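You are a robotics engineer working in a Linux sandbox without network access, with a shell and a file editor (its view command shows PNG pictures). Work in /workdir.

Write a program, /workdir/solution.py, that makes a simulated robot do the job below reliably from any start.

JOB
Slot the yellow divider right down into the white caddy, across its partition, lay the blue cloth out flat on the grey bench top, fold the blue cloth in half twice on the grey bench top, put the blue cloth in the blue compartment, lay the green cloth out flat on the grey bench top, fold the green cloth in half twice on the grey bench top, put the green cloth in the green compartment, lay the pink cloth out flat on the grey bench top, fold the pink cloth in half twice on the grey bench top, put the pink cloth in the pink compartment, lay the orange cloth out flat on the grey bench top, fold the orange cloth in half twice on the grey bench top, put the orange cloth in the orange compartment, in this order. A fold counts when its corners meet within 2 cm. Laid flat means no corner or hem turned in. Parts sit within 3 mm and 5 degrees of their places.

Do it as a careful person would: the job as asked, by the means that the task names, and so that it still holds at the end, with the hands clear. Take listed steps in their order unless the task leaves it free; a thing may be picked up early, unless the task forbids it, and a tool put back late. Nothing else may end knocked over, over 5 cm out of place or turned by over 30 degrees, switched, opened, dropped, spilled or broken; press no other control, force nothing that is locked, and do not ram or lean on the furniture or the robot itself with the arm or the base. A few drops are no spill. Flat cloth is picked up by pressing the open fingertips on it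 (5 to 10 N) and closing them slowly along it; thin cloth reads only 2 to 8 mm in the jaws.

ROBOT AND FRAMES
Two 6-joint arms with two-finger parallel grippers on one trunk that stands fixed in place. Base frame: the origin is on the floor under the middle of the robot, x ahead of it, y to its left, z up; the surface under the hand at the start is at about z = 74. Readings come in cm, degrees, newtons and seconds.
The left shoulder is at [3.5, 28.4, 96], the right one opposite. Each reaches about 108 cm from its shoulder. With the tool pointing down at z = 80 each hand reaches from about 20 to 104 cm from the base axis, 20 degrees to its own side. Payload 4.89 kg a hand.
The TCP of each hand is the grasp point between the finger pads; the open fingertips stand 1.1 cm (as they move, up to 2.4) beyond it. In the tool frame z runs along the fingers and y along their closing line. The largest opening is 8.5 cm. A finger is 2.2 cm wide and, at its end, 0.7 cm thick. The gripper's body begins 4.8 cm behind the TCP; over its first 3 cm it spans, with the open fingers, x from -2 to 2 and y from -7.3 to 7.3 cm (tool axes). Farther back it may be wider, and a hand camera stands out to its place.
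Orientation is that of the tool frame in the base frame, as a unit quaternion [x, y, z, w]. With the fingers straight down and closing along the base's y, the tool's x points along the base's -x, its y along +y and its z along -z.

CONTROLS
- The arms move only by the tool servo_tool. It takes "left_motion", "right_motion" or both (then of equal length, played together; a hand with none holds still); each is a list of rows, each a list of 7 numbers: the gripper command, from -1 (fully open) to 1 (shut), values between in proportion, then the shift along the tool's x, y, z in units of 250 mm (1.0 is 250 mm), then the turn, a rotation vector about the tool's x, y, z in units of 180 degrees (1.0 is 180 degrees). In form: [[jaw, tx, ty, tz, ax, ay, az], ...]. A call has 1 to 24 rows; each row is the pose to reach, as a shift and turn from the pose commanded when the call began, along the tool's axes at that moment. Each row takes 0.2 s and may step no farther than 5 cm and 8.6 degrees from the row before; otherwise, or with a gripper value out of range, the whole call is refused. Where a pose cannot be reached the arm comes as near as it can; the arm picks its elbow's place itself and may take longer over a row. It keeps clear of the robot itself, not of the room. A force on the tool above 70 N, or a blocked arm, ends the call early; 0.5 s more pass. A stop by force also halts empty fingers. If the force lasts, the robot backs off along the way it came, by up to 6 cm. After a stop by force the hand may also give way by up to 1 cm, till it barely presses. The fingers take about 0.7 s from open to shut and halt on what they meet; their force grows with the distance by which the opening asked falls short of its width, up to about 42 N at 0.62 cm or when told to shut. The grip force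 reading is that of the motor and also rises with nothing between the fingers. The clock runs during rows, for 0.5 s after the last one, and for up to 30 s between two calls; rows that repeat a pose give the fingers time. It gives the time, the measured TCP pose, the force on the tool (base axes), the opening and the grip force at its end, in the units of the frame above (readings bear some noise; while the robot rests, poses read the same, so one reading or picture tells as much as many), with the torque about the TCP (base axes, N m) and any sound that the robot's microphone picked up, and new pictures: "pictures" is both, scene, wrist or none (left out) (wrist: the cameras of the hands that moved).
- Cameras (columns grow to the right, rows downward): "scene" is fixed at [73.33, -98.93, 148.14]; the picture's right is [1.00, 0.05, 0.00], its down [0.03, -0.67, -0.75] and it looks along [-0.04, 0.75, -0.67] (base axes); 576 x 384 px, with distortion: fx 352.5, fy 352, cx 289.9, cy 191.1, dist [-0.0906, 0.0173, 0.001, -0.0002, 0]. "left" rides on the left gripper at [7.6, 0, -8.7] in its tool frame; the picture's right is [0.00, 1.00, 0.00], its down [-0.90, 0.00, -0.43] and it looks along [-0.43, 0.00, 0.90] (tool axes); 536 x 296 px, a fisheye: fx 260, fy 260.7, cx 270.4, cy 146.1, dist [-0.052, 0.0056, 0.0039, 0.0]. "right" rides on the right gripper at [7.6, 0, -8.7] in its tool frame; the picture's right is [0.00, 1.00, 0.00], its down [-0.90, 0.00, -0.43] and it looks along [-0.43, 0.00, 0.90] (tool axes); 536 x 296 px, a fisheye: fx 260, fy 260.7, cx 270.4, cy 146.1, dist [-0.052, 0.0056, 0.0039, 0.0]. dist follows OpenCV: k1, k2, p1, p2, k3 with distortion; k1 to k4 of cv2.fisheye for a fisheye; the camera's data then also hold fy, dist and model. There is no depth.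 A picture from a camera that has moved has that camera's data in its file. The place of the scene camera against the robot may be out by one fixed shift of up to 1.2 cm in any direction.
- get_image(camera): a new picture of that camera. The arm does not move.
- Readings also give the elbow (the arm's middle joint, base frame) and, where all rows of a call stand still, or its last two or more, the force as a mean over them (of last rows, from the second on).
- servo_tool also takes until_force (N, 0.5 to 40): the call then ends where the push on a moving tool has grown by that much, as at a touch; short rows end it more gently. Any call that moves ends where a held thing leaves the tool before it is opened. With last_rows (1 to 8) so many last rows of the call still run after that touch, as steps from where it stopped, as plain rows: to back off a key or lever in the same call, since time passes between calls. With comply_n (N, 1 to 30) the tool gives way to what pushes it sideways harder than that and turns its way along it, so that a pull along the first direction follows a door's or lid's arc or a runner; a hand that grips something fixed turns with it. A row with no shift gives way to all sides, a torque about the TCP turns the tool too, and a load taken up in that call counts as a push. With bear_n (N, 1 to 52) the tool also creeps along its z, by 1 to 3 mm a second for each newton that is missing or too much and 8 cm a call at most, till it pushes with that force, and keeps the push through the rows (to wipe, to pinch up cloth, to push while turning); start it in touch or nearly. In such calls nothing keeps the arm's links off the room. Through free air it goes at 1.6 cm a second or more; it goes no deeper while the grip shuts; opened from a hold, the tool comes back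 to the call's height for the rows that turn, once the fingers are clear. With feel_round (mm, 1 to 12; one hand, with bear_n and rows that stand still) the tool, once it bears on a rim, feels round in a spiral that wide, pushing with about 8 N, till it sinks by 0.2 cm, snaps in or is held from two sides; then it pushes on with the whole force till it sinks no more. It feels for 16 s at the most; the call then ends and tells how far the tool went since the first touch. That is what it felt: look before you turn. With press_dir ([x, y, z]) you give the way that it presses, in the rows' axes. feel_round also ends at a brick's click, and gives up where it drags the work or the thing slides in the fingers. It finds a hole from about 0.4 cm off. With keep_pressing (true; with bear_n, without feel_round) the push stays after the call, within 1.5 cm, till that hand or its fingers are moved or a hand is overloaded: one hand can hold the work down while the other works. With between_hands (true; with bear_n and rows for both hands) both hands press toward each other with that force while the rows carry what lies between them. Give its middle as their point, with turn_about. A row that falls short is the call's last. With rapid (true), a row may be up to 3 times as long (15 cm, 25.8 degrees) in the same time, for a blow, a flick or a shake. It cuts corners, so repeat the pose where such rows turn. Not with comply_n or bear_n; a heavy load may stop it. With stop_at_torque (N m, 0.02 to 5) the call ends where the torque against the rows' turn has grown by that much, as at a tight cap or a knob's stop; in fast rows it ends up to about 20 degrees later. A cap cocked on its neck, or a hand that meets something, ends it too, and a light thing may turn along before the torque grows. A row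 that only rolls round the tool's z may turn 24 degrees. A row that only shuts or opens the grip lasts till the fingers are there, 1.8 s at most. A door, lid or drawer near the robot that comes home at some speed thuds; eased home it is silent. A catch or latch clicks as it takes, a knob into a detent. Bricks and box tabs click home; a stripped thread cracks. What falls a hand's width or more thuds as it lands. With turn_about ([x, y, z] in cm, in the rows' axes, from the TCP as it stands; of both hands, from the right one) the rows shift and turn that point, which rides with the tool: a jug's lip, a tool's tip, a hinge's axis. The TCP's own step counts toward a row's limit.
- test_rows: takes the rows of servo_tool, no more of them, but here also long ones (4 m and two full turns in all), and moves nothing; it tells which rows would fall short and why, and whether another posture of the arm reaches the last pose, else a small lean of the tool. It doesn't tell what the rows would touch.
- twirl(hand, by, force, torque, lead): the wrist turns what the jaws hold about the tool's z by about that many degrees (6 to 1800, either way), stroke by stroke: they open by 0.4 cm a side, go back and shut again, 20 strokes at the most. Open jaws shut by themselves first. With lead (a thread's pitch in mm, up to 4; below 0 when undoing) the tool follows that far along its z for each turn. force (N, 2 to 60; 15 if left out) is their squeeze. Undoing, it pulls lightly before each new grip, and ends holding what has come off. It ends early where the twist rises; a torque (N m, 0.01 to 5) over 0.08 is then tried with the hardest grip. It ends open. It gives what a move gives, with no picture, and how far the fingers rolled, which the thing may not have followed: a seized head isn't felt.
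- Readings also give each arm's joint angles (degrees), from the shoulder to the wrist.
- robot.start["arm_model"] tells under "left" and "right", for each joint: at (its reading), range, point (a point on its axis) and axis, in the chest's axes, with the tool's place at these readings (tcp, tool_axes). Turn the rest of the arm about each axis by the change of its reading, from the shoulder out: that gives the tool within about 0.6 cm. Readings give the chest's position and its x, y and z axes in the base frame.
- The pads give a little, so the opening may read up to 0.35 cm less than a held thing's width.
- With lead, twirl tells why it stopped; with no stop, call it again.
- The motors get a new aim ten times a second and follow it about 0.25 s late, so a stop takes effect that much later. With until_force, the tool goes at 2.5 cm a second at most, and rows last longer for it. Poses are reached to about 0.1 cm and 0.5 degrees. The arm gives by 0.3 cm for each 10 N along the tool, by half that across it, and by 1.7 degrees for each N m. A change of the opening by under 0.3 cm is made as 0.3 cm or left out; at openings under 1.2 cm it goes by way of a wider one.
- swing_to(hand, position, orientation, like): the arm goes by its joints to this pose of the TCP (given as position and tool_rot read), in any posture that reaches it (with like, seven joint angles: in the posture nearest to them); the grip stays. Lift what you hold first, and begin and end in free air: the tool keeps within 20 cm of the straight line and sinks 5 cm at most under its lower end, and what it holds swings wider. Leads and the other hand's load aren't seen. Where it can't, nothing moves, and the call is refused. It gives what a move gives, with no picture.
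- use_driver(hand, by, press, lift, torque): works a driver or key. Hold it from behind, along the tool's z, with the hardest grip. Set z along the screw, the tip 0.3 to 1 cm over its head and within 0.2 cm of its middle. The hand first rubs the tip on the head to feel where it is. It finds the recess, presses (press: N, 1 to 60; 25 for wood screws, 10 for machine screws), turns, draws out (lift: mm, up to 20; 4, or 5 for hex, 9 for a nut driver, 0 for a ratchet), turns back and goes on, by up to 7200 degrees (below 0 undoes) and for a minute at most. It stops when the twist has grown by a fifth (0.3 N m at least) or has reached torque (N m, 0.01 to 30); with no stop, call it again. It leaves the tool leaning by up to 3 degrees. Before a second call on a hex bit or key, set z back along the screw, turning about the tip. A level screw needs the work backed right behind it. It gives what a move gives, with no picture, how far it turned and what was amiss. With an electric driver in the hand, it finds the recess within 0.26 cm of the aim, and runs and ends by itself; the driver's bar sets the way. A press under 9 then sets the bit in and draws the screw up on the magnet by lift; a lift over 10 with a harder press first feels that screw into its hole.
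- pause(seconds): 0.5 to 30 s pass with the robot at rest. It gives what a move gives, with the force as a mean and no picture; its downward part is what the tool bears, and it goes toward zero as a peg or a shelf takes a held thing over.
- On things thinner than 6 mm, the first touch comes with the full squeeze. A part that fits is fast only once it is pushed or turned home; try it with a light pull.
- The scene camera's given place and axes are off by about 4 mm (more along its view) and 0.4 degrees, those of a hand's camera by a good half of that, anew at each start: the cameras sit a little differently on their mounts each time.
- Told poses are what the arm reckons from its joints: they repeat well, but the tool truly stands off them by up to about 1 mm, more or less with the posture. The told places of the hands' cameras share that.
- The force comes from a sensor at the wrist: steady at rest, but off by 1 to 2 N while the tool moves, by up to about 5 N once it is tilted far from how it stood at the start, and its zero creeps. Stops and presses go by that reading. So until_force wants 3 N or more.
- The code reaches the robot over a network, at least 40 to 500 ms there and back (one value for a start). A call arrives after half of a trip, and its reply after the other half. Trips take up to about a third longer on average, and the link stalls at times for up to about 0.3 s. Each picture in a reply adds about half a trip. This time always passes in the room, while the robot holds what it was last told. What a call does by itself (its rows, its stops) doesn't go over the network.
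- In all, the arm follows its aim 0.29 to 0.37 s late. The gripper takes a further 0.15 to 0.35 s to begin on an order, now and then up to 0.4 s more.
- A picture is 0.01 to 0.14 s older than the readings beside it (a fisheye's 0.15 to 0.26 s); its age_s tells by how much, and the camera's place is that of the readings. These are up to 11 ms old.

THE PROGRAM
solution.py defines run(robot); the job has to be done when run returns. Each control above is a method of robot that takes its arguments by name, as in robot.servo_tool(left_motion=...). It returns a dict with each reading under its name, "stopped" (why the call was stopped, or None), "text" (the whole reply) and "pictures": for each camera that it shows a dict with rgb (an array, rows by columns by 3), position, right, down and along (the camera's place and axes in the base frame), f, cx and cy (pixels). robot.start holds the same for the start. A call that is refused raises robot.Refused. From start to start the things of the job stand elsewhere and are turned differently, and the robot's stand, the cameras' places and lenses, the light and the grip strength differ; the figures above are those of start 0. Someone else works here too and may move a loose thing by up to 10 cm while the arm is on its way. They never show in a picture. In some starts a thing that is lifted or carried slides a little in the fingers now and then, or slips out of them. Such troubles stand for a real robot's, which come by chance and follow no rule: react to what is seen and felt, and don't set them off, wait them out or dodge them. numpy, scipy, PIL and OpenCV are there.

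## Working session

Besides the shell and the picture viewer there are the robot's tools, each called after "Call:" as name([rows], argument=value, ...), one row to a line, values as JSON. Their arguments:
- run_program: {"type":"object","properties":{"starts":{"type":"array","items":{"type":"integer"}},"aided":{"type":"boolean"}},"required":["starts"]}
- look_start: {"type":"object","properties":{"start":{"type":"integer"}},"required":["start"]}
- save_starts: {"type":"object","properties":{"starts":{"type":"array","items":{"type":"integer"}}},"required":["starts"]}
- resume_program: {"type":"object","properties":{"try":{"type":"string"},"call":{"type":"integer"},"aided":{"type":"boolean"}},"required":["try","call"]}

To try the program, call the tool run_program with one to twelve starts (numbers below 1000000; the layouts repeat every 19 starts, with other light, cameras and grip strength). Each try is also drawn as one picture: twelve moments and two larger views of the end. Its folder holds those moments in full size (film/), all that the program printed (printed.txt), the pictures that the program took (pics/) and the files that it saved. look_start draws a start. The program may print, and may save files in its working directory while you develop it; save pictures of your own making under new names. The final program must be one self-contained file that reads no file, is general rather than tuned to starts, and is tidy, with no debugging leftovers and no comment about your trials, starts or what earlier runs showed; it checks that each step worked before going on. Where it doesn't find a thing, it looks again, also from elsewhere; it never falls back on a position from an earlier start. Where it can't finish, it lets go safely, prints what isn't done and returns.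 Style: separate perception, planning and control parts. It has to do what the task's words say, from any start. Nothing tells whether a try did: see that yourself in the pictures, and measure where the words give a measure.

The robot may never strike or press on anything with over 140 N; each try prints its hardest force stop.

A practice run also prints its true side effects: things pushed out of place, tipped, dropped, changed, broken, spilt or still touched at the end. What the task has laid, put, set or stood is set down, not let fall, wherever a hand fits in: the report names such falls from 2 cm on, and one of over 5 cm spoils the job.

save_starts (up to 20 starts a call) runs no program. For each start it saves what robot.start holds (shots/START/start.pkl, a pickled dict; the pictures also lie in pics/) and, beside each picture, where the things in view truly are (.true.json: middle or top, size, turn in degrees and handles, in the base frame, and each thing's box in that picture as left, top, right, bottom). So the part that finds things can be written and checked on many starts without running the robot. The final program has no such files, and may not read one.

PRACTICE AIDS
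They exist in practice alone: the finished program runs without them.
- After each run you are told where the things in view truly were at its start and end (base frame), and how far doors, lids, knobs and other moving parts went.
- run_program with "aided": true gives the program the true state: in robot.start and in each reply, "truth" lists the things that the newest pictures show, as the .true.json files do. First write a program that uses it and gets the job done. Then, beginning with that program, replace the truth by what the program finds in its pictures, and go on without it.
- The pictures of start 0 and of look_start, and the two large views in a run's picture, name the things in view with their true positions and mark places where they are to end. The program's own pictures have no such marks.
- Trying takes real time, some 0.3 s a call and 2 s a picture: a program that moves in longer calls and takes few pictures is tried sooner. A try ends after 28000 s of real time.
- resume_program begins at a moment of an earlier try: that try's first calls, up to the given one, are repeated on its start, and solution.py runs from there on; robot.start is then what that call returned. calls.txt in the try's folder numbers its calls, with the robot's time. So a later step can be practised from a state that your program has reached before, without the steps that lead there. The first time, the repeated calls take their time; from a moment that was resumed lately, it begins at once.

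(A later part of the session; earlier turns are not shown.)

```bash
cd /workdir && wc -l src/*.py && cat src/p7_job.py
```

```text
    84 src/base0.py
     1 src/cap.py
    39 src/dev.py
    58 src/dev2.py
     8 src/dev3.py
   119 src/e.py
    20 src/e1.py
    14 src/e10.py
    13 src/e11.py
    12 src/e12.py
    24 src/e13.py
    48 src/e14.py
    68 src/e15.py
    59 src/e16.py
    90 src/e17.py
    93 src/e18.py
    63 src/e19.py
    30 src/e2.py
    83 src/e20.py
    93 src/e21.py
    64 src/e22.py
    48 src/e23.py
    66 src/e24.py
    60 src/e25.py
    53 src/e26.py
    43 src/e27.py
    43 src/e28.py
    48 src/e29.py
    25 src/e3.py
    22 src/e30.py
    79 src/e31.py
    57 src/e32.py
    60 src/e33.py
   118 src/e34.py
     3 src/e35.py
    13 src/e36.py
    14 src/e37.py
    33 src/e4.py
    39 src/e5.py
    77 src/e6.py
    27 src/e7.py
    36 src/e8.py
    37 src/e9.py
    82 src/ex.py
    25 src/geo.py
    92 src/p0_head.py
   302 src/p1_percep.py
   267 src/p2_cloth.py
   195 src/p3_plan.py
   478 src/p4_clothplan.py
   124 src/p5_control.py
   234 src/p6_hands.py
   279 src/p7_job.py
    54 src/x31.py
    32 src/x32.py
    35 src/x33.py
    93 src/x34.py
  4376 total
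# ======================================================================================
# The job
# ======================================================================================

class Step:
    def __init__(self, lookout):
        self.lookout, self.hands, self.arms, self.reach = lookout, lookout.hands, lookout.arms, lookout.reach


class DividerStep(Step):
    """Takes the divider from its stand and slots it into the caddy."""

    name = "slotting the divider into the caddy"

    def do(self):
        divider = None
        for _ in range(5):
            try:
                self.carry_in(divider or self.lookout.see_divider())
            except Trouble as trouble:
                print(f"The divider needs another go: {trouble}.")
            divider = self.feel_in_slot() if self.lookout.caddy else None
            if divider and abs(divider_seat(self.lookout.caddy).to_own(divider.to_base(DIVIDER_ENDS))[:, 2]).max() < 0.3:
                return
        raise Trouble("the divider would not go home")

    def holds(self, view):
        return divider_in_place(view, divider_seat(self.lookout.caddy))

    def carry_in(self, divider):
        """Carries the divider into its slot, or back to where it stood if it doesn't go in."""
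        hand, caddy = self.lookout.hand, self.lookout.caddy
        if not divider_in_place(self.lookout.look_from(hand, divider_grip(divider, 3.0).raised(4)), divider):
            raise Trouble("it has been moved")
        try:
            self.hands.take(hand, divider_grip(divider, 3.0))
            self.hands.carry(hand, slotting(divider_seat(caddy))[0])
            view = self.arms.look(hand)
            if sum(label_in_place(view, caddy, colour) for colour in CLOTHS) < 2:
                raise Trouble("the caddy has been moved")
            if self.hands.slot(hand, divider_seat(caddy)) > 0.6:
                raise Trouble("it has not found its slot")
        except Trouble:
            if self.hands.holding():
                self.hands.put_back(hand, divider_grip(divider))
            raise
        finally:
            self.arms.open([hand], 3.0)

    def feel_in_slot(self):
        """The divider's pose, from a press on either end, if it stands in its slot. Otherwise None."""
        if not self.holds(self.lookout.see_caddy()):
            return None
        hand, seat = self.lookout.hand, divider_seat(self.lookout.caddy)
        tops = seat.to_base(DIVIDER_ENDS + [0, 0, DIVIDER_SIZE[2] / 2])
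        near, far = (self.hands.feel(hand, top, seat.yaw - 90 * SIDE[hand], CADDY_HEIGHT + 0.5) - top[2] for top in tops)
        return Placed(seat.to_base([0, 0, (near + far) / 2]), seat.yaw, heading([norm(tops[1] - tops[0]), near - far]))


class ClothStep(Step):
    """Lays a cloth out, folds it twice and puts it away. Where a part of that turns out badly, it starts afresh."""

    MOST_ATTEMPTS, MOST_MOVES = 7, 90
    PATIENCE = 6  # after so many fruitless spreads with two hands the cloth is hung from one corner

    def __init__(self, lookout, colour):
        super().__init__(lookout)
        self.colour = colour
        self.name = f"laying out, folding and putting away the {colour} cloth"
        self.moves = iter(range(self.MOST_MOVES))
        self.patience = self.PATIENCE
        self.clearings = 3  # how often another cloth may yet be laid aside
        self.leeway = 0.0  # how much of the checks' safety margin is given up
        self.near = None  # where the cloth was last laid down
        self.laid = np.zeros(2)  # the way that it was laid down
        self.shunned = []  # the places where pinching it is of no use
        self.missed = False  # whether a pinch has failed since
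        self.dangled = False  # whether the cloth has hung over the bench's edge since
        self.turns = 0  # how often it has been turned over since

    def do(self):
        for attempt in range(self.MOST_ATTEMPTS):
            self.leeway = 0.07 * attempt
            try:
                return self.stow(self.fold_again(self.fold(self.lay_flat())))
            except Trouble as trouble:
                self.recover(trouble)
        raise Trouble(f"the {self.colour} cloth went wrong time after time")

    def holds(self, view):
        return label_covered(view, self.lookout.caddy, self.colour)

    def recover(self, trouble):
        print(f"The {self.colour} cloth needs another go: {trouble}.")
        self.hands.let_go(self.spot())

    def room(self):
        return Room(self.lookout.bench, self.colour)

    def spot(self):
        edge = self.lookout.edge
        return work_spot(self.room(), edge)

    def note_laid(self, spot, way):
        self.lookout.bench.forget(self.colour)
        self.near, self.laid, self.shunned, self.turns = spot[:2], way, [], 0
        self.missed = self.dangled = False

    def see(self, height, thickness):
        cloth = self.lookout.see_cloth(self.colour, height, thickness, self.near)
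        if cloth is None:
            raise Trouble("it is not on the bench")
        return cloth

    # ---- laying out ----

    def lay_flat(self):
        """Spreads and smooths the cloth till nothing is turned in. Gives the flat cloth."""
        limit = -0.15
        for _ in self.moves:
            try:
                cloth = self.lookout.see_cloth(self.colour, 38 if self.near is None else 48, 0.15, self.near)
                if cloth is None:
                    self.take_out()
                    continue
                if cloth.opened > 0.58:
                    self.patience = self.PATIENCE
                if cloth.is_nearly_flat() and (self.dangled or self.turns):
                    if cloth.unevenness() <= limit:
                        return cloth
                    limit = min(limit + 0.02, 0.1)
                if cloth.is_nearly_flat() and not self.dangled:
                    self.dangle(cloth)
                elif cloth.is_nearly_flat() and cloth.near_hem_is_open() and self.turns < 3:
                    self.turn_over(cloth)
                elif not self.make_room():
                    self.spread(cloth, self.spot())
            except Trouble as trouble:
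                self.recover(trouble)
        raise Trouble("it would not lie flat")

    def spread(self, cloth, spot):
        """A small bite is apt to leave the layers below behind; a large one holds more surely."""
        most_hands = 2 if self.patience > 0 else 1
        opening = LARGE_BITE if cloth.opened > 0.58 or self.missed else SMALL_BITE
        plan = self.hands.choose(spreads(cloth, spot, self.reach, self.room(), self.shunned, self.laid, most_hands, opening))
        try:
            self.hands.spread(plan)
        except Trouble:
            if self.missed:
                empty = [hand for hand in plan.grips if hand not in self.hands.holding(0.04)]
                self.shunned += [plan.grips[hand].xy for hand in empty or plan.grips]
            self.missed = True
            raise
        self.patience = self.patience - 1 if len(plan.grips) == 2 else self.PATIENCE
        self.note_laid(spot, plan.track.way)

    def dangle(self, cloth):
        self.dangled = True
        self.hands.slide(self.hands.choose(danglings(cloth.frame, self.spot(), self.lookout.edge)))

    def turn_over(self, cloth):
        """Lets the far hem fall open, and brings it to the bench's edge."""
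        self.turns, self.dangled = self.turns + 1, False
        plan = self.slide_out(cloth.frame, lambda frame: turnings(frame, self.lookout.edge))
        self.hands.clamp(plan)
        self.hands.put_down(plan)
        self.near = self.near + [OVERHANG + 2, 0]

    def make_room(self):
        """Lays another cloth aside if it lies where this one is to be laid out. Gives whether there was one."""
        spot = self.spot()
        others = set(self.lookout.bench.cloths_in(rectangle(spot, 0, CLOTH_SIDE, CLOTH_SIDE))) - {self.colour}
        if not others or self.clearings == 0:
            return False
        self.clearings -= 1
        other = ClothStep(self.lookout, min(others))
        cloth, room = other.see(42, 0.15), other.room()
        plan = self.hands.choose(spreads(cloth, spot, self.reach, room, [], other.laid, 1, LARGE_BITE))
        self.hands.pinch(plan.grips)
        self.arms.follow(plan.ascent(self.reach)[:1], step=4)
        self.hands.let_go(place_aside(spot, room))
        self.lookout.look_down(spot[:2] + [15, 0], 48)
        return True

    def take_out(self):
        """Takes the cloth out of the caddy and lays it on the bench."""
        view, spot = self.lookout.see_caddy(), self.spot()
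        caddy = self.lookout.caddy
        for place in places_in_caddy(view, caddy, self.colour):
            if all(norm(place[:2] - tried) > 2 for tried in self.shunned):
                self.shunned.append(place[:2])
                bites = [Bite(place, direction(caddy.yaw + by), direction(caddy.yaw + by + 90), LARGE_BITE) for by in (0, 90)]
                plan = self.hands.choose(one_hand_spreads(bites, spot, self.reach, self.room()))
                self.hands.spread(plan)
                self.lookout.bare_labels.add(self.colour)
                return self.note_laid(spot, plan.track.way)
        raise Trouble("it is nowhere to be seen")

    # ---- folding and putting away ----

    def fold(self, flat):
        spot = self.spot()
        plan = self.hands.choose(first_folds(flat.frame, spot, self.lookout.edge))
        self.hands.fold(plan)
        self.note_laid(plan.track.origin[:2] - plan.free / 2 * plan.track.way, plan.track.way)
        cloth = self.see(32, 0.4)
        self.shunned = list(cloth.frame[2:])
        if cloth.first_fold_error(self.laid) > self.leeway:
            raise Trouble("the corners of the first fold don't meet")
        return cloth

    def slide_out(self, frame, planner):
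        """Slides the cloth till its frame's first side overhangs the bench's edge, at a place that suits a planner.

        Gives the planner's plan for the cloth as it then lies.
        """
        options = berths(frame, self.lookout.edge, self.room(), self.reach, planner)
        berth = next((berth for berth in options if self.hands.find(planner(berth))), None)
        if berth is None:
            raise Trouble("the arms cannot work at the bench's edge")
        for _ in range(3):
            self.hands.slide(self.hands.choose(slidings(frame, berth, self.reach, self.lookout.hand)))
            self.lookout.bench.forget(self.colour)
            self.near, self.shunned = berth.mean(0), []
            frame = unbent(self.see(32 + norm(berth[1] - berth[0]) / 2, 0.3).frame, berth)
            if (abs(frame - berth)[:2] < [0.45, 2.0]).all():
                return self.hands.choose(planner(frame))
        raise Trouble("it would not slide to the bench's edge")

    def fold_again(self, doubled):
        """Gives the direction in which the cloth's four own corners then lie."""
        side = SIDE[self.lookout.hand]
        plan = self.slide_out(np.roll(doubled.frame, -int(side), 0),
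                              lambda frame: second_folds(frame, self.lookout.edge, direction(90 * side)))
        self.hands.clamp(plan)
        self.hands.put_down(plan)
        self.note_laid(self.near + [CLOTH_SIDE / 4, 0], direction(180))
        self.patience = 0
        return unit([1, side])

    def stow(self, open_corner):
        hand, caddy = self.lookout.hand, self.lookout.caddy
        cloth = self.see(30, 0.7)
        if cloth.second_fold_error(open_corner) > self.leeway:
            raise Trouble("the corners of the second fold don't meet")
        frame = np.roll(cloth.frame, HANDS.index(hand) - np.argmax(cloth.frame @ open_corner), 0)
        plan = self.slide_out(frame, lambda frame: stowings(frame, self.lookout.edge, hand, caddy, self.colour, self.reach))
        self.hands.clamp(plan)
        view = self.arms.look(hand)
        if not any(label_in_place(view, caddy, colour) for colour in CLOTHS):
            self.hands.let_go(self.spot())
            self.lookout.see_caddy()
            raise Trouble("the caddy has been moved")
        self.hands.put_down(plan)
        self.lookout.bench.forget(self.colour)
        self.lookout.bare_labels.discard(self.colour)
        view = self.lookout.look_down(caddy.to_base([*LABELS[self.colour], 0])[:2], 30)
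        if stowing_error(view, caddy, self.colour) > 2 * self.leeway:
            self.take_out()
            raise Trouble("it did not stay folded in its compartment")


def run(robot):
    lookout = Lookout(Hands(Arms(robot), Reach(robot.start)))
    steps = [DividerStep(lookout)] + [ClothStep(lookout, colour) for colour in CLOTHS]
    done = []
    try:
        for step in steps:
            step.do()
            done.append(step)
        view = lookout.see_caddy()
        done = [step for step in steps if step.holds(view)]
    except Trouble as trouble:
        print(f"Giving up: {trouble}.")
    with contextlib.suppress(Trouble):
        lookout.hands.travel(lookout.reach.with_rests({}, lookout.arms.poses()))
    undone = [step.name for step in steps if step not in done]
    print("Not done: " + "; ".join(undone) + "." if undone else "The job is done.")
```

```bash
cd /workdir && cat src/p0_head.py src/p3_plan.py
```

```text
"""Slots the divider into the caddy, then lays out, folds and puts away four cloths.

Parts: geometry, perception, planning, control and the job itself. Units: cm, degrees, newtons.
"""
import contextlib
import itertools
from dataclasses import astuple, dataclass, replace
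from functools import cached_property

import cv2
import numpy as np
from scipy import ndimage
from scipy.optimize import least_squares
from scipy.spatial.transform import Rotation

HANDS = ("left", "right")
SIDE = {"left": 1.0, "right": -1.0}
OTHER = {"left": "right", "right": "left"}
CLOTHS = ("blue", "green", "pink", "orange")

NOMINAL_BENCH_Z = 74.0
FULL_OPENING = 8.5
LEAST_OPENING = 1.4  # the fingers reach narrower openings only by a slow detour
FINGERTIP = 2.4  # how far the shut fingertips stand beyond the TCP

# The caddy in its own frame, whose x runs along the divider's slot.
CADDY_SIDE, CADDY_HEIGHT, CADDY_FLOOR = 34.0, 4.0, 0.45
LABEL_SIDE = 13.0
LABELS = {"blue": (-8.4, 8.4), "green": (-8.4, -8.4), "pink": (8.4, 8.4), "orange": (8.4, -8.4)}
DIVIDER_SIZE = np.array([33.0, 0.4, 5.2])
STAND_SIZE = (22.0, 5.0)
CLOTH_SIDE = 25.5


class Trouble(Exception):
    """A step did not go as planned."""


# ======================================================================================
# Geometry
# ======================================================================================

def turn(axis, degrees):
    return Rotation.from_euler(axis, degrees, degrees=True).as_matrix()


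def norm(v):
    return np.linalg.norm(v, axis=-1)


def unit(v):
    v = np.asarray(v, float)
    return v / (norm(v)[..., None] + 1e-12)


def heading(v):
    return float(np.degrees(np.arctan2(v[1], v[0])))


def direction(degrees):
    return np.array([np.cos(np.radians(degrees)), np.sin(np.radians(degrees))])


def leftward(v):
    return np.stack([-v[..., 1], v[..., 0]], -1)


def cross(a, b):
    return a[..., 0] * b[..., 1] - a[..., 1] * b[..., 0]


def wrap(angle, period=360.0, about=0.0):
    return (angle - about + period / 2) % period - period / 2 + about


def at_height(xy, z):
    xy = np.asarray(xy, float)[..., :2]
    return np.concatenate([xy, np.full(xy.shape[:-1] + (1,), z)], -1)


def rectangle(centre, yaw, length, width):
    """The corners of a rectangle, anticlockwise."""
    u = direction(yaw)
    signs = np.array([[1, 1], [-1, 1], [-1, -1], [1, -1]]) / 2
    return np.asarray(centre)[:2] + (signs * [length, width]) @ np.array([u, leftward(u)])


def along_sides(polygon, count):
    """So many evenly spaced points on each side of a polygon."""
    return np.vstack(np.linspace(polygon, np.roll(polygon, -1, 0), count, endpoint=False))


# ======================================================================================
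# Planning
# ======================================================================================

POINTING_DOWN = np.diag([-1.0, 1.0, -1.0])
CAMERA_IN_TOOL = np.array([7.6, 0.0, -8.7])
FINGERTIP_HALF_SIZE = np.array([1.1, 0.7])
FINGER_RISE = 1.3  # how far the fingertips draw back as they open


@dataclass(frozen=True)
class Pose:
    """A pose of a hand. At yaw 0 and lean 0 the fingers point down and close along the base's y;
    a positive lean swings them away from the hand's camera."""
    position: np.ndarray
    yaw: float = 0.0
    lean: float = 0.0
    opening: float = FULL_OPENING
    roll: float = 0.0

    @classmethod
    def of(cls, position, axes, rough_yaw, opening):
        yaw, pitch, roll = Rotation.from_matrix(axes @ POINTING_DOWN).as_euler("ZYX", degrees=True)
        return cls(np.array(position, float), wrap(yaw, about=rough_yaw), -pitch, opening, roll)

    @cached_property
    def axes(self):
        return turn("ZYX", [self.yaw, -self.lean, self.roll]) @ POINTING_DOWN

    @property
    def xy(self):
        return self.position[:2]

    @property
    def tips(self):
        return self.position + (FINGERTIP - FINGER_RISE * (self.opening / FULL_OPENING) ** 2) * self.axes[:, 2]

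    def but(self, **changes):
        return replace(self, **changes)

    def at(self, xy=None, z=None):
        return self.but(position=at_height(self.xy if xy is None else xy, self.position[2] if z is None else z))

    def raised(self, by):
        return self.at(z=self.position[2] + by)

    def spun(self, by):
        """The pose turned about the hand's own axis."""
        return Pose.of(self.position, self.axes @ turn("z", -by), self.yaw + by, self.opening)

    def swung(self, by):
        """The pose turned about the line between the fingertips, with the wrist going away from the camera."""
        pose = Pose.of(self.position, self.axes @ turn("y", by), self.yaw, self.opening)
        return pose.but(position=pose.position + self.tips - pose.tips)

    def toward(self, other, share):
        return Pose(*(a + share * (b - a) for a, b in zip(astuple(self), astuple(other))))


def touching(xy, z, yaw, opening=0.0, tilt=(0.0, 0.0)):
    """The pose that has the fingertips over a place and their lowest edge at a height.

    'tilt' points the way that the wrist leans; its length is the angle.
    """
    pose = Pose(at_height(xy, z), yaw, -direction(yaw) @ tilt, opening, -leftward(direction(yaw)) @ tilt)
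    edge = abs(pose.axes[2, :2]) @ (FINGERTIP_HALF_SIZE + [0, opening / 2])
    return pose.but(position=2 * pose.position - pose.tips).raised(edge)


def viewpoint(xy, z, yaw=0.0, lean=-14.0):
    """The pose that puts the hand's camera over a place, which then shows clear of the fingers."""
    pose = Pose(at_height(xy, z), yaw, lean)
    return pose.but(position=pose.position - pose.axes @ CAMERA_IN_TOOL)


class Reach:
    """A simple model of the two arms: what they reach and how near they come to each other."""

    PLATE_EDGE = (10.5, -15.0)  # the upper front edge of the plate that bears the arms: ahead of and above their bases

    def __init__(self, start):
        self.bench_x, self.bench_z = 0.0, NOMINAL_BENCH_Z  # the bench's near edge
        self.base = {}
        for hand in HANDS:
            model = start["arm_model"][hand]
            joints = np.array(model["point"]) + start["chest position"]
            tcp = np.array(model["tcp"]) + start["chest position"]
            sideways = np.array(model["axis"][1])
            in_plane = joints - np.outer(joints @ sideways, sideways)
            self.base[hand] = joints[0]
            self.length = norm(in_plane[3] - in_plane[1]) + norm(in_plane[4] - in_plane[3])
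            self.offset = abs((joints[5] - joints[0]) @ sideways)
            self.hand_length = abs((joints[5] - tcp) @ model["axis"][6])
            self.wrist_length = abs((joints[6] - joints[5]) @ model["axis"][5])

    def wrist(self, pose):
        return pose.position - self.hand_length * pose.axes[:, 2]

    def bearing(self, hand, xy):
        """The heading of the arm's plane; the hand can turn nearly half a turn either way from it."""
        ray = np.asarray(xy)[:2] - self.base[hand][:2]
        return heading(ray) + SIDE[hand] * np.degrees(np.arcsin(min(1.0, self.offset / norm(ray))))

    def wrist_joints(self, hand, pose):
        """The places of the wrist's three joints, from the hand's to the forearm's."""
        wrist = self.wrist(pose)
        left = at_height(direction(self.bearing(hand, wrist) + 90), 0)
        bend = wrist - self.wrist_length * unit(np.cross(pose.axes[:, 2], left))
        return wrist, bend, bend + SIDE[hand] * self.offset * left

    def spare(self, hand, pose):
        """How much of the arm's length is left over in this pose."""
        return self.length - norm(self.wrist_joints(hand, pose)[2] - self.base[hand])

    def reaches(self, hand, pose):
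        wrist, bend, forearm = self.wrist_joints(hand, pose)
        base = self.base[hand]
        clears_trunk = norm(np.maximum((bend - base)[::2] - self.PLATE_EDGE, 0)) > 4.8 and forearm[0] > base[0] + 15
        clears_bench = norm(np.maximum([self.bench_x - forearm[0], forearm[2] - self.bench_z], 0)) > 8.3
        twist = wrap(heading((bend - wrist) @ pose.axes), about=pose.yaw - self.bearing(hand, wrist))
        return (clears_trunk and clears_bench and wrist[0] > base[0] + 16.5 and norm(forearm - base) < self.length - 2.5
                and abs(twist) < 168)

    def allows(self, *stages, gap=1.5):
        return all(all(self.reaches(*item) for item in poses.items()) and self.gap(self.with_rests(poses)) > gap
                   for poses in stages)

    def passes(self, first, last):
        """Whether the arms keep clear of each other on the straight way between two pairs of poses."""
        least = min(3.3, self.gap(first), max(self.gap(last), 1.5)) - 0.3
        return all(self.gap({hand: first[hand].toward(last[hand], share) for hand in HANDS}) > least
                   for share in np.linspace(0.1, 1, 10))

    def drawn_in(self, hand, pose):
        """The pose, moved toward the arm's base as far as it takes to reach it with ease."""
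        for _ in range(60):
            if self.spare(hand, pose) > 4:
                break
            pose = pose.at(pose.xy + unit(self.base[hand][:2] - pose.xy))
        return pose

    def balls(self, hand, pose):
        """Middles and radii of balls that cover the hand, its camera, the wrist and the forearm."""
        wrist, bend, forearm = self.wrist_joints(hand, pose)
        forward = at_height(direction(self.bearing(hand, wrist)), 0)
        spread = 2.0 + pose.opening / 3
        in_tool = [(0, pose.opening / 2, 0), (0, -pose.opening / 2, 0), (0, spread, -6), (0, -spread, -6),
                   CAMERA_IN_TOOL, (0, 0, -12), (0, 0, -18)]
        on_arm = [wrist, (wrist + bend) / 2, bend, (bend + forearm) / 2, *(forearm - back * forward for back in (0, 8, 16))]
        middles = np.vstack([pose.position + np.array(in_tool) @ pose.axes.T, on_arm])
        return middles, np.array([2.0, 2.0, 2.8, 2.8, 3.2, 4.8, 4.8] + [5.0] * len(on_arm))

    def gap(self, poses):
        """The least distance between the two arms."""
        (a, radii_a), (b, radii_b) = (self.balls(hand, poses[hand]) for hand in HANDS)
        return float((norm(a[:, None] - b) - radii_a[:, None] - radii_b).min())

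    def rest(self, hand, yaw=0.0):
        """A pose out of the way of the other hand and of its camera."""
        return Pose(at_height(self.base[hand][:2] + [40.0, SIDE[hand] * 8.0], self.bench_z + 30),
                    float(np.clip(yaw, -120, 120)))

    def with_rests(self, poses, now=None):
        return {hand: poses.get(hand) or self.rest(hand, now[hand].yaw if now else 0.0) for hand in HANDS}

    def midway(self, hand, first, last):
        """The pose to pass between two others. It is within easy reach, and a hand doesn't turn while it lies on its side."""
        pose, flatter = first.toward(last, 0.5), max(first, last, key=lambda end: abs(end.roll))
        return self.drawn_in(hand, pose.but(yaw=flatter.yaw) if abs(flatter.roll) > 40 else pose)

    def route(self, now, goals):
        """The stages that take the hands to goals, over the things on the bench and round each other."""
        goals = self.with_rests(goals, now)
        clear = self.bench_z + FINGERTIP + 7
        first, last = ({hand: pose.at(z=max(pose.position[2], clear)) for hand, pose in poses.items()}
                       for poses in (now, goals))
        ways = [[]] + [[{**first, hand: last[hand]}] for hand in HANDS]
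        for hand in HANDS:
            aside = self.rest(hand, first[hand].yaw)
            ways.append([{**first, hand: aside}, {**last, hand: aside}])
        apart = [self.with_rests({}, poses) for poses in (first, last)]
        via = next((via for via in ways if all(map(self.passes, [first] + via, via + [last]))), apart)
        stages = [first]
        for stage in (*via, last):
            stages += [{hand: self.midway(hand, stages[-1][hand], stage[hand]) for hand in HANDS}, stage]
        return stages + [goals]

    def lookout(self, hand, xy, z, yaw):
        """The pose, turned as little as may be from a yaw, from which a hand looks down on a place."""
        wished = [viewpoint(xy, z, angle) for angle in range(-120, 121, 30)]
        options = [(self.drawn_in(hand, pose), pose) for pose in wished]
        return min(((norm(pose.xy - wish.xy) + abs(pose.yaw - yaw) / 30, pose) for pose, wish in options
                    if self.allows({hand: pose})), key=lambda option: option[0], default=(np.inf, None))
```

```bash
cd /workdir && cat src/p4_clothplan.py
```

```text
# ---- handling the divider --------------------------------------------------------------

DIVIDER_GRIP = np.array([-1.9, 0.0, 2.3])  # beside the middle, so that the fingers clear the partition


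def divider_grip(divider, opening=0.0):
    return Pose(divider.to_base(DIVIDER_GRIP), divider.yaw, -divider.dip, opening)


def divider_seat(caddy):
    return Placed(caddy.to_base([0, 0, DIVIDER_SIZE[2] / 2]), wrap(caddy.yaw, 180))


def slotting(seat):
    """The hand's poses that work the divider in, weaving so that it finds its way: first the far end into its slot,
    then the near end, then the notch over the partition."""
    rim = CADDY_HEIGHT - CADDY_FLOOR
    along, across, about_end = np.array([[1, 0, 0, 0, 0], [0, 1, 0, 0, 0], [0, 0.5, 0, -np.degrees(1 / DIVIDER_SIZE[0]), 0]])

    def weave(first, last, way, swings):
        return [(x, 0, z, 0, dip) + swing * way for (x, z, dip), swing in zip(np.linspace(first, last, len(swings)), swings)]

    points = [(-0.3, 0, rim + 1.8, 0, 3.5),
              *weave((-0.3, rim + 1.05, 3.5), (-0.3, rim + 0.4, 3.5), across, [0.25, -0.25] * 3),
              *weave((-0.15, rim + 0.2, 3.5), (0.5, rim - 0.8, 3.5), across, [0.25, -0.25] * 3 + [0.17, -0.12, 0.07, 0]),
              *weave((0.5, rim - 0.8, 3), (0.65, rim - 0.8, -0.3), about_end,
                     np.linspace(0.15, 0.5, 43) * np.sin(np.linspace(0, 7 * np.pi, 43))),
              *weave((0.3, rim / 2 + 0.15, 0), (0.3, rim / 2 - 0.6, 0), along, [0.3, -0.3] * 3 + [0]), (0.3, 0, -0.4, 0, 0)]
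    return [divider_grip(Placed(seat.to_base(point[:3]), seat.yaw + point[3], point[4])) for point in points]


# ---- handling cloth --------------------------------------------------------------------

SMALL_BITE, LARGE_BITE = 2.7, 3.6  # the openings from which a cloth is pinched up
CLAMP_DEPTH = 2.3  # how far the fingers reach into a cloth from its side
OVERHANG = 2.3  # how far a cloth is slid out over the bench's edge, so that a finger gets under it
RELEASE = 2.4  # the opening that lets go of a folded cloth
OFF_EDGE = 1.55  # how far from the edge the middle of a finger passes along it
LEANS = ((60, 0), (54, 0), (54, 8), (52, 15), (48, 22), (48, 30))  # tilts and splays of a hand at the edge, the best first


@dataclass(frozen=True)
class Track:
    """A straight way over a surface for one hand, or for two side by side."""
    origin: np.ndarray
    way: np.ndarray
    yaws: dict
    sense: float = 0.0  # 1 where the left hand keeps to the left of the way, -1 where the right one does
    span: float = 0.0
    splay: float = 0.0  # how far two hands lean away from each other

    def at(self, along, height, tilt=0.0, opening=0.0):
        """The hands' poses at a point of the track; with a positive tilt the wrists go ahead."""
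        poses = {}
        for hand, yaw in self.yaws.items():
            outward = self.sense * SIDE[hand] * leftward(self.way)
            xy = self.origin[:2] + along * self.way + outward * self.span / 2
            poses[hand] = touching(xy, self.origin[2] + height, yaw, opening, tilt * self.way + self.splay * outward)
        return poses

    def moved(self, middle, by, ahead):
        """The track turned by an angle, with its origin so far ahead of a place."""
        way = direction(heading(self.way) + by)
        return replace(self, origin=middle + ahead * at_height(way, 0), way=way,
                       yaws={hand: yaw + by for hand, yaw in self.yaws.items()})

    def spanning(self, span):
        return replace(self, span=span, splay=float(np.clip(2 * (19 - span), 0, 16)))


def raised(poses, by):
    return {hand: pose.raised(by) for hand, pose in poses.items()}


def abreast(tracks, along, height, tilt, opening=0.0):
    """The poses of hands that each follow a track of their own."""
    return {hand: pose for track in tracks for hand, pose in track.at(along, height, tilt, opening).items()}


class Plan:
    def landmarks(self, reach):
        """The stages by which to judge whether the arms can carry the plan out."""
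        raise NotImplementedError

    def suits(self, reach):
        return reach.allows(*self.landmarks(reach))


@dataclass(frozen=True)
class Laying(Plan):
    """How a cloth is taken up, hung from the hands and laid down along a track, up to the track's origin."""
    grips: dict
    track: Track
    free: float  # how far the cloth hangs below the fingertips
    drag: float  # how far its end is drawn over the surface
    tilt: float
    height: float = 0.3

    def hanging(self):
        return self.track.at(-self.free - self.drag - 2, self.free + 2.5)

    def ascent(self, reach):
        lifts = [{hand: pose.raised(share * (self.free + 1.5)).but(opening=0.0) for hand, pose in self.grips.items()}
                 for share in (1, 0.75, 0.5, 0.25)]
        return [next(filter(reach.allows, lifts), lifts[-1]), self.hanging()]

    def descent(self):
        at, free = self.track.at, self.free
        return [at(-free - self.drag, free), at(-free - self.drag / 2, free - 1.5), at(-free, free - 3),
                at(-1.5, 3, self.tilt), at(0, self.height, self.tilt)]

    def retreat(self, opening):
        return self.track.at(0.3 + self.tilt / 12, self.height + 3.6 - self.tilt / 16, self.tilt, opening)

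    def landmarks(self, reach):
        return [self.grips, *self.ascent(reach), *self.descent()[::2], self.retreat(RELEASE)]

    def suits(self, reach):
        stages = [reach.with_rests(stage) for stage in self.landmarks(reach)]
        return reach.allows(*stages) and reach.passes(*stages[1:3])


class Draping(Laying):
    """A laying that lets the cloth down beside the bench and draws it over the edge, so that no hem is stubbed."""

    def hanging(self):
        return self.track.at(-self.drag, self.free + 2.5, self.tilt / 2)

    def descent(self):
        return [self.track.at(along, self.height + above, self.tilt)
                for along, above in ((-self.drag, 1), (5 - self.drag, 0), (0, 0))]


@dataclass(frozen=True)
class Sliding(Plan):
    """How the hands press their open fingertips on a cloth and slide it over the bench, from stop to stop."""
    stops: list

    def approach(self):
        return [raised(self.stops[0], above) for above in (1.5, 0.5, 0)]

    def push(self):
        rows = []
        for first, last in zip(self.stops, self.stops[1:]):
            count = 3 + int(max(norm(last[hand].xy - first[hand].xy) for hand in first) / 1.3)
            rows += [{hand: first[hand].toward(last[hand], share) for hand in first} for share in np.linspace(0, 1, count)]
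        return rows

    def landmarks(self, reach):
        return [raised(self.stops[0], 7), *self.stops, raised(self.stops[-1], 7)]


@dataclass(frozen=True)
class Clamping(Plan):
    """How the hands reach under the corners that overhang the bench's edge, and clamp all layers there.

    Each hand's track begins where its fingertips are to hold the cloth, and leads out of the cloth.
    """
    tracks: list
    tilt: float
    splay: float  # leans the hands over the bench, away from the robot's trunk

    def approach(self):
        return {hand: pose.but(position=pose.position - 4.7 * pose.axes[:, 2]) for hand, pose in self.entry().items()}

    def entry(self, share=1.0, sunk=1.0, swing=0.0):
        tracks = [replace(track, splay=self.splay) for track in self.tracks]
        poses = abreast(tracks, -share * (self.tilt - 34) / 20, -0.3 - sunk * (3.9 - self.splay / 45), self.tilt,
                        self.OPENING * share)
        outward = swing * (0.4 - self.splay / 35) + sunk * self.splay / 75
        return {hand: pose.at(pose.xy - [outward, 0]) for hand, pose in poses.items()}

    def closing(self):
        """The lower fingers rise under the drooping cloth and swing out with it; only then the upper ones come down."""
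        return [self.entry(*point) for point in ((0.9, 0.75), (0.8, 0.5, 0.6), (0.7, 0.3, 1), (0.55, 0.15, 1), (0.4, 0.15, 0.5),
                                                 (0.24, 0.15), (0.24, 0.15), (0, 0), (0, 0))]

    def landmarks(self, reach):
        return [self.approach(), self.entry(), *self.ascent(), *self.descent(), self.retreat()]

    def suits(self, reach):
        return reach.allows(*self.landmarks(reach), gap=-np.inf)


@dataclass(frozen=True)
class Flipping(Clamping):
    """Turns one end of a cloth over, on a slack arc, onto the other end."""
    goals: list  # the hands' tracks at the other end
    spin: float

    OPENING = 6.2

    def on_arc(self, share, height, spun, along=0.0, opening=0.0):
        poses = {}
        for track, goal in zip(self.tracks, self.goals):
            (hand,), radius = track.yaws, norm(goal.origin - track.origin) / 2
            first, last = (way.at(along - 0.6 * height, height * radius, tilt, opening)[hand]
                           for way, tilt in ((replace(track, splay=self.splay), self.tilt), (goal, 52)))
            poses[hand] = first.toward(last, share).spun(SIDE[hand] * spun * self.spin)
        return poses

    def ascent(self):
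        return [self.on_arc(*point) for point in ((0.05, 0.25, 0.15), (0.14, 0.5, 0.3), (0.4, 0.88, 0.5), (0.5, 1, 0.63))]

    def descent(self):
        return [self.on_arc(*point) for point in ((0.72, 0.7, 0.8), (0.9, 0.35, 0.93), (1, 0.12, 1))]

    def retreat(self):
        return self.on_arc(1, 0.15, 1, 4.5, RELEASE)


class Turning(Flipping):
    """Turns a whole cloth over: lifts it, lets it down beside the bench and draws it back over the edge."""

    def ascent(self):
        lifting, hanging = [(0.05, 0.25, 0.15), (0.1, 0.6, 0.3), (0.05, 1.3, 0.5)], [(-0.05, 1.95, 0.6)] * 4
        return [self.on_arc(*point) for point in (*lifting, *hanging, (-0.05, 1, 0.6), (0.4, 0.85, 0.7))]


@dataclass(frozen=True)
class Stowing(Clamping):
    """Hangs a folded cloth from its four own corners, carries it over the caddy's walls and lays it down."""
    start: Track  # the hand's track, turned toward the cloth's diagonal
    goal: Track  # the same in the compartment

    OPENING = 7.2
    SKEW = 27  # how far that track is turned
    FREE = 15.0  # how far the cloth hangs below the fingertips

    def on(self, track, *point):
        return {hand: pose.swung(self.SKEW + self.splay / 3) for hand, pose in track.at(*point).items()}

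    def ascent(self):
        clear = self.FREE + DIVIDER_SIZE[2] + 2.5
        return [*(self.on(self.start, *point) for point in ((-2, 5, 45), (-7, 13, 25), (-7, clear, 25))),
                self.on(self.goal, 3 - self.FREE, clear, 25)]

    def descent(self):
        landing = [(ahead - self.FREE, self.FREE - down, 25) for ahead, down in ((2, -0.3), (3.6, 1.9), (7.7, 4.8))]
        return [self.on(self.goal, *point) for point in (*landing, (-2.3, 4.3, 30), (-1.9, 2.3, 30))]

    def retreat(self):
        return self.on(self.goal, 1.7, 6, 30, RELEASE)


def in_order(options):
    return [plan for _, plan in sorted(options, key=lambda option: option[0])]


def work_spot(room, edge):
    """The place by the bench's edge, nearly ahead of the robot, that has the most room for the flat cloth."""
    return min((edge.to_base([CLOTH_SIDE / 2 + 3, along, 0]) for along in range(-14, 15)),
               key=lambda spot: room.crowding(rectangle(spot, edge.yaw, CLOTH_SIDE + 2, CLOTH_SIDE + 3)) + spot[1] ** 2 / 8)


def place_aside(spot, room):
    """A free place behind the work spot."""
    return min((spot + [26, shift, 0] for shift in range(-15, 26, 5)),
               key=lambda place: room.crowding(rectangle(place, 0, 22, 22)))


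@dataclass(frozen=True)
class Bite:
    """A pinch beside a corner that holds one of its sides level."""
    place: np.ndarray
    side: np.ndarray  # the way that side runs
    inward: np.ndarray
    opening: float

    @classmethod
    def beside(cls, corner, forward, z, opening):
        side, other = (corner.ahead, corner.behind) if forward else (corner.behind, corner.ahead)
        inward = leftward(side) if forward else -leftward(side)
        depth = opening / 2 + 0.45
        narrowing = np.clip(depth * (other @ side) / max(other @ inward, 0.3), -0.5, 2.0)
        return cls(at_height(corner.tip + (opening - 0.8 + narrowing) * side + depth * inward, z), side, inward, opening)


def two_hand_spreads(bites, spot, reach, room):
    """The ways to spread a cloth by the hem between two bites, the easiest first. That hem ends nearest the robot."""
    free = CLOTH_SIDE - bites[0].opening - 0.4
    options = []
    for order, flips, lean in itertools.product((1, -1), ((0, 0), (0, 1), (1, 0)), (0, 10, 18)):
        held = dict(zip(HANDS, bites[::order]))
        chord = held["right"].place - held["left"].place
        swing = wrap(heading(chord) + 90)
        yaws = {hand: SIDE[hand] * (180 * flip - 90) for hand, flip in zip(HANDS, flips)}
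        track = Track(spot, direction(180), yaws, -1).spanning(np.clip(norm(chord) - 1.5, 9, 19))
        grips = {}
        for hand, bite in held.items():
            yaw = yaws[hand] + swing + wrap(heading(bite.side) - heading(SIDE[hand] * chord))
            apart = -lean * direction(yaw) * (direction(yaw) @ bite.side)
            grips[hand] = touching(bite.place, bite.place[2], yaw, bite.opening, apart)
        if abs(swing) < 125 and reach.allows(grips):
            cost = abs(swing) + 60 * sum(flips) + 2 * lean + 15 * order - 8 * min(reach.gap(grips), 5)
            options += [(cost - 3 * tilt - 8 * drag, Laying(grips, track.moved(spot, 0, free - CLOTH_SIDE / 2), free, drag, tilt))
                        for tilt, drag in itertools.product((30, 15, 0), (7, 4, 2))]
    return in_order(options)


def one_hand_spreads(bites, spot, reach, room):
    """The ways to hang a cloth from one of some bites and lay it down again, the easiest first."""
    half = CLOTH_SIDE / np.sqrt(2)
    free = 2 * half - 5
    beds = [(spot + [2, shift, 0], bearing) for bearing in (-115, -90, -65, 65, 90, 115) for shift in (-5, 0, 5, 10)]
    costs = [room.crowding(rectangle(middle, bearing, 2 * half + 12, 20)) + norm(middle - spot) + abs(abs(bearing) - 90) / 6
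             for middle, bearing in beds]
    options = []
    for hand, bite, lean, facing in itertools.product(HANDS, bites, (0, 15, -15), (1, -1)):
        yaw = wrap(heading(facing * bite.side), about=reach.bearing(hand, bite.place))
        grips = {hand: touching(bite.place, bite.place[2], yaw, bite.opening, lean * direction(yaw))}
        if reach.allows(grips, raised(grips, 7)):
            for cost, (middle, bearing) in zip(costs, beds):
                by = wrap(yaw + bearing - heading(bite.inward), about=reach.bearing(hand, middle)) - yaw
                track = Track(middle, bite.inward, {hand: yaw}).moved(middle, by, free - half)
                options.append((cost + abs(by) / 15 + abs(lean), Laying(grips, track, free, 4, 30)))
    return in_order(options)


def pair_promise(cloth, first, second, laid):
    """How likely two corners, anticlockwise in this order, are the two ends of a hem that isn't turned in."""
    chord = second.tip - first.tip
    run = (second.place - first.place) % cloth.perimeter
    bends = [abs(wrap(heading(way) - heading(chord))) for way in (first.ahead, -second.behind)]
    doubt = ((max(norm(chord) - CLOTH_SIDE - 0.5, 0) / 1.5) ** 2 + (max(run - CLOTH_SIDE - 1, 0) / 7) ** 2
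             + (max(CLOTH_SIDE - 3 - run, 0) / 3.5) ** 2 + (max(max(bends) - 45, 0) / 30) ** 2)
    if cloth.opened > 0.72:
        doubt += 2 * np.clip(CLOTH_SIDE - 0.8 - norm(chord), 0, 2) + 2 * (1 - cross(unit(chord), laid))
    return np.sqrt(first.promise * second.promise) * (np.exp(-doubt / 2) + 0.02) * (13 < norm(chord) < 33)


def spreads(cloth, spot, reach, room, shunned, laid, most_hands, opening):
    """The ways to open a cloth out, the most promising first.

    They keep off the shunned places. 'laid' is the way that the cloth was last laid down, or zero.
    """
    hull = cv2.convexHull(np.float32(cloth.outline))[:, 0]
    corners, lifted = [], laid.any()
    for corner in cloth.corners():
        promise = corner.promise + (0.15 if lifted else 0.02) * corner.pointed * (depth_inside(hull, corner.tip) < 1)
        promise *= 0.05 ** sum(norm(corner.tip - place) < 5 for place in shunned)
        corners.append(replace(corner, promise=promise / (1 + room.crowding(rectangle(corner.tip, 0, 5, 5)) / 4)))
    choices = [(-corner.promise * (0.03 if lifted else 0.2) * min(norm(corner.tip - cloth.middle) / 14, 1.2),
                (one_hand_spreads, corner, corner)) for corner in corners]
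    if most_hands == 2:
        choices += [(-pair_promise(cloth, *pair, laid), (two_hand_spreads, *pair))
                    for pair in itertools.permutations(corners, 2)]
    for planner, first, second in in_order(choice for choice in choices if choice[0] < 0):
        bites = Bite.beside(first, True, spot[2], opening), Bite.beside(second, False, spot[2], opening)
        if all(room.fingers_fit(bite.place) for bite in bites):
            plans = (plan for plan in planner(bites, spot, reach, room) if plan.suits(reach))
            yield from itertools.compress(plans, (rank in (0, 1, 3, 6, 10, 15) for rank in range(16)))


def pressing(lie, inward, span):
    """The poses of two hands whose open fingertips stand side by side on a flat cloth, so far inward of a place."""
    track = Track(lie.to_base([inward, 0, 0]), direction(lie.yaw), {hand: lie.yaw - 90 * SIDE[hand] for hand in HANDS}, 1, span)
    return track.at(0, 0.2, 0, 8.0)


def danglings(frame, spot, edge):
    """The ways to let the near half of a cloth hang over the bench's edge, where all that is turned in falls open,
    and to draw it back by its far hem."""
    far = Placed(at_height(frame[2:].mean(0), spot[2]), heading(leftward(frame[2] - frame[3])))
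    for staying in (12, 15):
        lies = [Placed(edge.to_base([inward, edge.to_own(spot)[1], 0]), edge.yaw) for inward in (staying, CLOTH_SIDE + 1.5)]
        yield Sliding([pressing(lie, -5.8, np.clip(norm(frame[2] - frame[3]) - 4.5, 16, 21)) for lie in (far, *lies)])


def first_folds(frame, spot, edge):
    """The ways to lift the flat cloth by its midline and lay it down doubled.

    The half that ends up underneath loses length in the bend, so the pinch lies a little short of the midline.
    """
    opening = 3.4
    midline = (frame[0] + frame[3] - frame[1] - frame[2]) / 2
    swing = heading(midline) - 90
    line = Track(at_height(frame.mean(0), spot[2]), direction(swing), {hand: swing - 90 * SIDE[hand] for hand in HANDS},
                 1, norm(midline) - 3.8)
    for tilt, inward, outward in itertools.product((35, 20, 5), (20, 17, 14.5), (4, 2.5)):
        track = line.moved(edge.to_base([inward, edge.to_own(spot)[1], 0]), edge.yaw - swing, 0)
        yield Draping(line.at(-0.3, 0, 0, opening), track, (CLOTH_SIDE - opening) / 2, inward + outward, tilt, 1.6)


def lie_of(frame, z):
    """The middle of a frame's first side, facing the opposite side."""
    return Placed(at_height(frame[:2].mean(0), z), heading(frame[2:].mean(0) - frame[:2].mean(0)))


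def berths(frame, edge, room, reach, planner):
    """The places, the best for a planner's clampings first, at which a frame's first side overhangs the bench's edge."""
    corners = lie_of(frame, 0).to_own(at_height(frame, 0))
    options = []
    for along in np.arange(-10, 22.1, 2):
        berth = edge.to_base(corners + [-OVERHANG, along, 0])[:, :2]
        plan = next((plan for plan in planner(berth) if plan.suits(reach)), None)
        if plan:
            hands = rectangle(berth[2:].mean(0), edge.yaw, 8, norm(berth[3] - berth[2]) + 21)
            crowding = room.crowding(berth + [2 * OVERHANG, 0]) + room.crowding(hands) / 3
            options.append((crowding + abs(along) / 4 + abs((berth - frame)[:, 1].mean()) / 2 + plan.splay - plan.tilt, berth))
    return in_order(options)


def unbent(frame, berth):
    """The frame of a cloth that lies about a berth, with its corners in that order and its overhang straightened."""
    frame = min((np.roll(frame, k, 0) for k in range(4)), key=lambda rolled: norm(rolled - berth).sum())
    return np.vstack([frame[:1:-1] + unit(frame[:2] - frame[:1:-1]) * norm(berth[:2] - berth[:1:-1])[:, None], frame[2:]])


def slidings(frame, berth, reach, leading):
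    """The ways to slide a cloth to a berth: a flat one with both hands, a folded one with one hand, whose fingers stand
    along a long cloth and across a square one."""
    lie, goal = lie_of(frame, reach.bench_z), lie_of(berth, reach.bench_z)
    if norm(frame[1] - frame[0]) > 0.75 * CLOTH_SIDE:
        return [Sliding([pressing(place, OVERHANG + 6.5, 19) for place in (lie, goal)])]
    is_long = norm(frame[2] - frame[1]) > 0.75 * CLOTH_SIDE
    inward, yaw, opening, thickness = (CLOTH_SIDE / 2, 90, 8.0, 0.4) if is_long else (OVERHANG + 4.5, 0, 6.0, 0.7)
    options = []
    for hand, half, laps in itertools.product(HANDS, (0, 180), (0, -1, 1)):
        by = wrap(goal.yaw - lie.yaw) + 360 * laps
        midway = wrap(lie.yaw + yaw + half + by / 2, about=reach.bearing(hand, lie.position))
        first, last = (touching(place.to_base([inward, 0, 0]), reach.bench_z + thickness, midway + share * by, opening)
                       for place, share in ((lie, -0.5), (goal, 0.5)))
        turned = last.at((first.xy + last.xy) / 2)
        options.append((2 * abs(by) + abs(midway) + 100 * (hand != leading), Sliding([{hand: pose} for pose in (first, turned, last)])))
    return in_order(options)


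def side_track(hand, corner, other, margin, depth, z):
    """The track of a hand that lies on its side and holds a cloth so far from a corner toward another one, and so deep."""
    along = unit(other - corner)
    outward = SIDE[hand] * leftward(along) * np.sign(along[0])
    way = unit(outward - along / 9)
    return Track(at_height(corner + margin * along - depth * outward, z), way, {hand: wrap(heading(way) - 90 * SIDE[hand])}, -1)


def clamp_margin(corner, edge):
    """How far from an overhanging corner the middle of a finger passes."""
    return -edge.to_own(at_height(corner, 0))[0] - OFF_EDGE


def flippings(kind, corners, places, edge):
    """The ways to turn two overhanging corners over onto two places.

    They slip on a little as the fingers open, so they are put down short.
    """
    depth, z = min(CLAMP_DEPTH, norm(corners[1] - corners[0]) / 2 - 3.75), edge.position[2]
    for (tilt, splay), spin in itertools.product(LEANS, (150, 140)):
        tracks, goals = [], []
        for hand, corner, place in zip(HANDS, corners, places):
            margin = clamp_margin(corner, edge)
            tracks.append(side_track(hand, corner, place, margin, depth, z))
            goals.append(side_track(hand, place, corner, margin + 0.15 + splay / 28, depth + 0.3, z))
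        yield kind(tracks, tilt, splay, goals, spin)


def turnings(frame, edge):
    return flippings(Turning, frame[:2], frame[:2] + (OVERHANG + CLOTH_SIDE + 2) * direction(edge.yaw), edge)


def second_folds(frame, edge, open_side):
    """The upper layers are laid a little toward the open side, since they draw back from there as the cloth is put away."""
    return flippings(Flipping, frame[:2], frame[:1:-1] + 0.45 * open_side, edge)


def stowings(frame, edge, hand, caddy, colour, reach):
    """The ways to take a folded cloth by the overhanging corner on a hand's side and lay it in its compartment.

    That corner ends by the caddy's outer wall, which is lower than the divider.
    """
    k, label = HANDS.index(hand), LABELS[colour]
    track = side_track(hand, frame[k], frame[3 - k], clamp_margin(frame[k], edge), CLAMP_DEPTH + 0.3, edge.position[2])
    start = track.moved(track.origin, SIDE[hand] * Stowing.SKEW, 0)
    lie = Placed(at_height(frame.mean(0), edge.position[2]), heading(frame[k] - frame[k + 2]))
    for lean, end in itertools.product(LEANS, (-1, 1)):
        bed = Placed(caddy.to_base([*label, 0]), caddy.yaw + heading([end, np.sign(label[1])]))
        by = wrap(bed.yaw - lie.yaw, about=reach.bearing(hand, bed.position) - start.yaws[hand])
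        yield Stowing([track], *lean, start, start.moved(bed.to_base(lie.to_own(start.origin)), by, 0))
```

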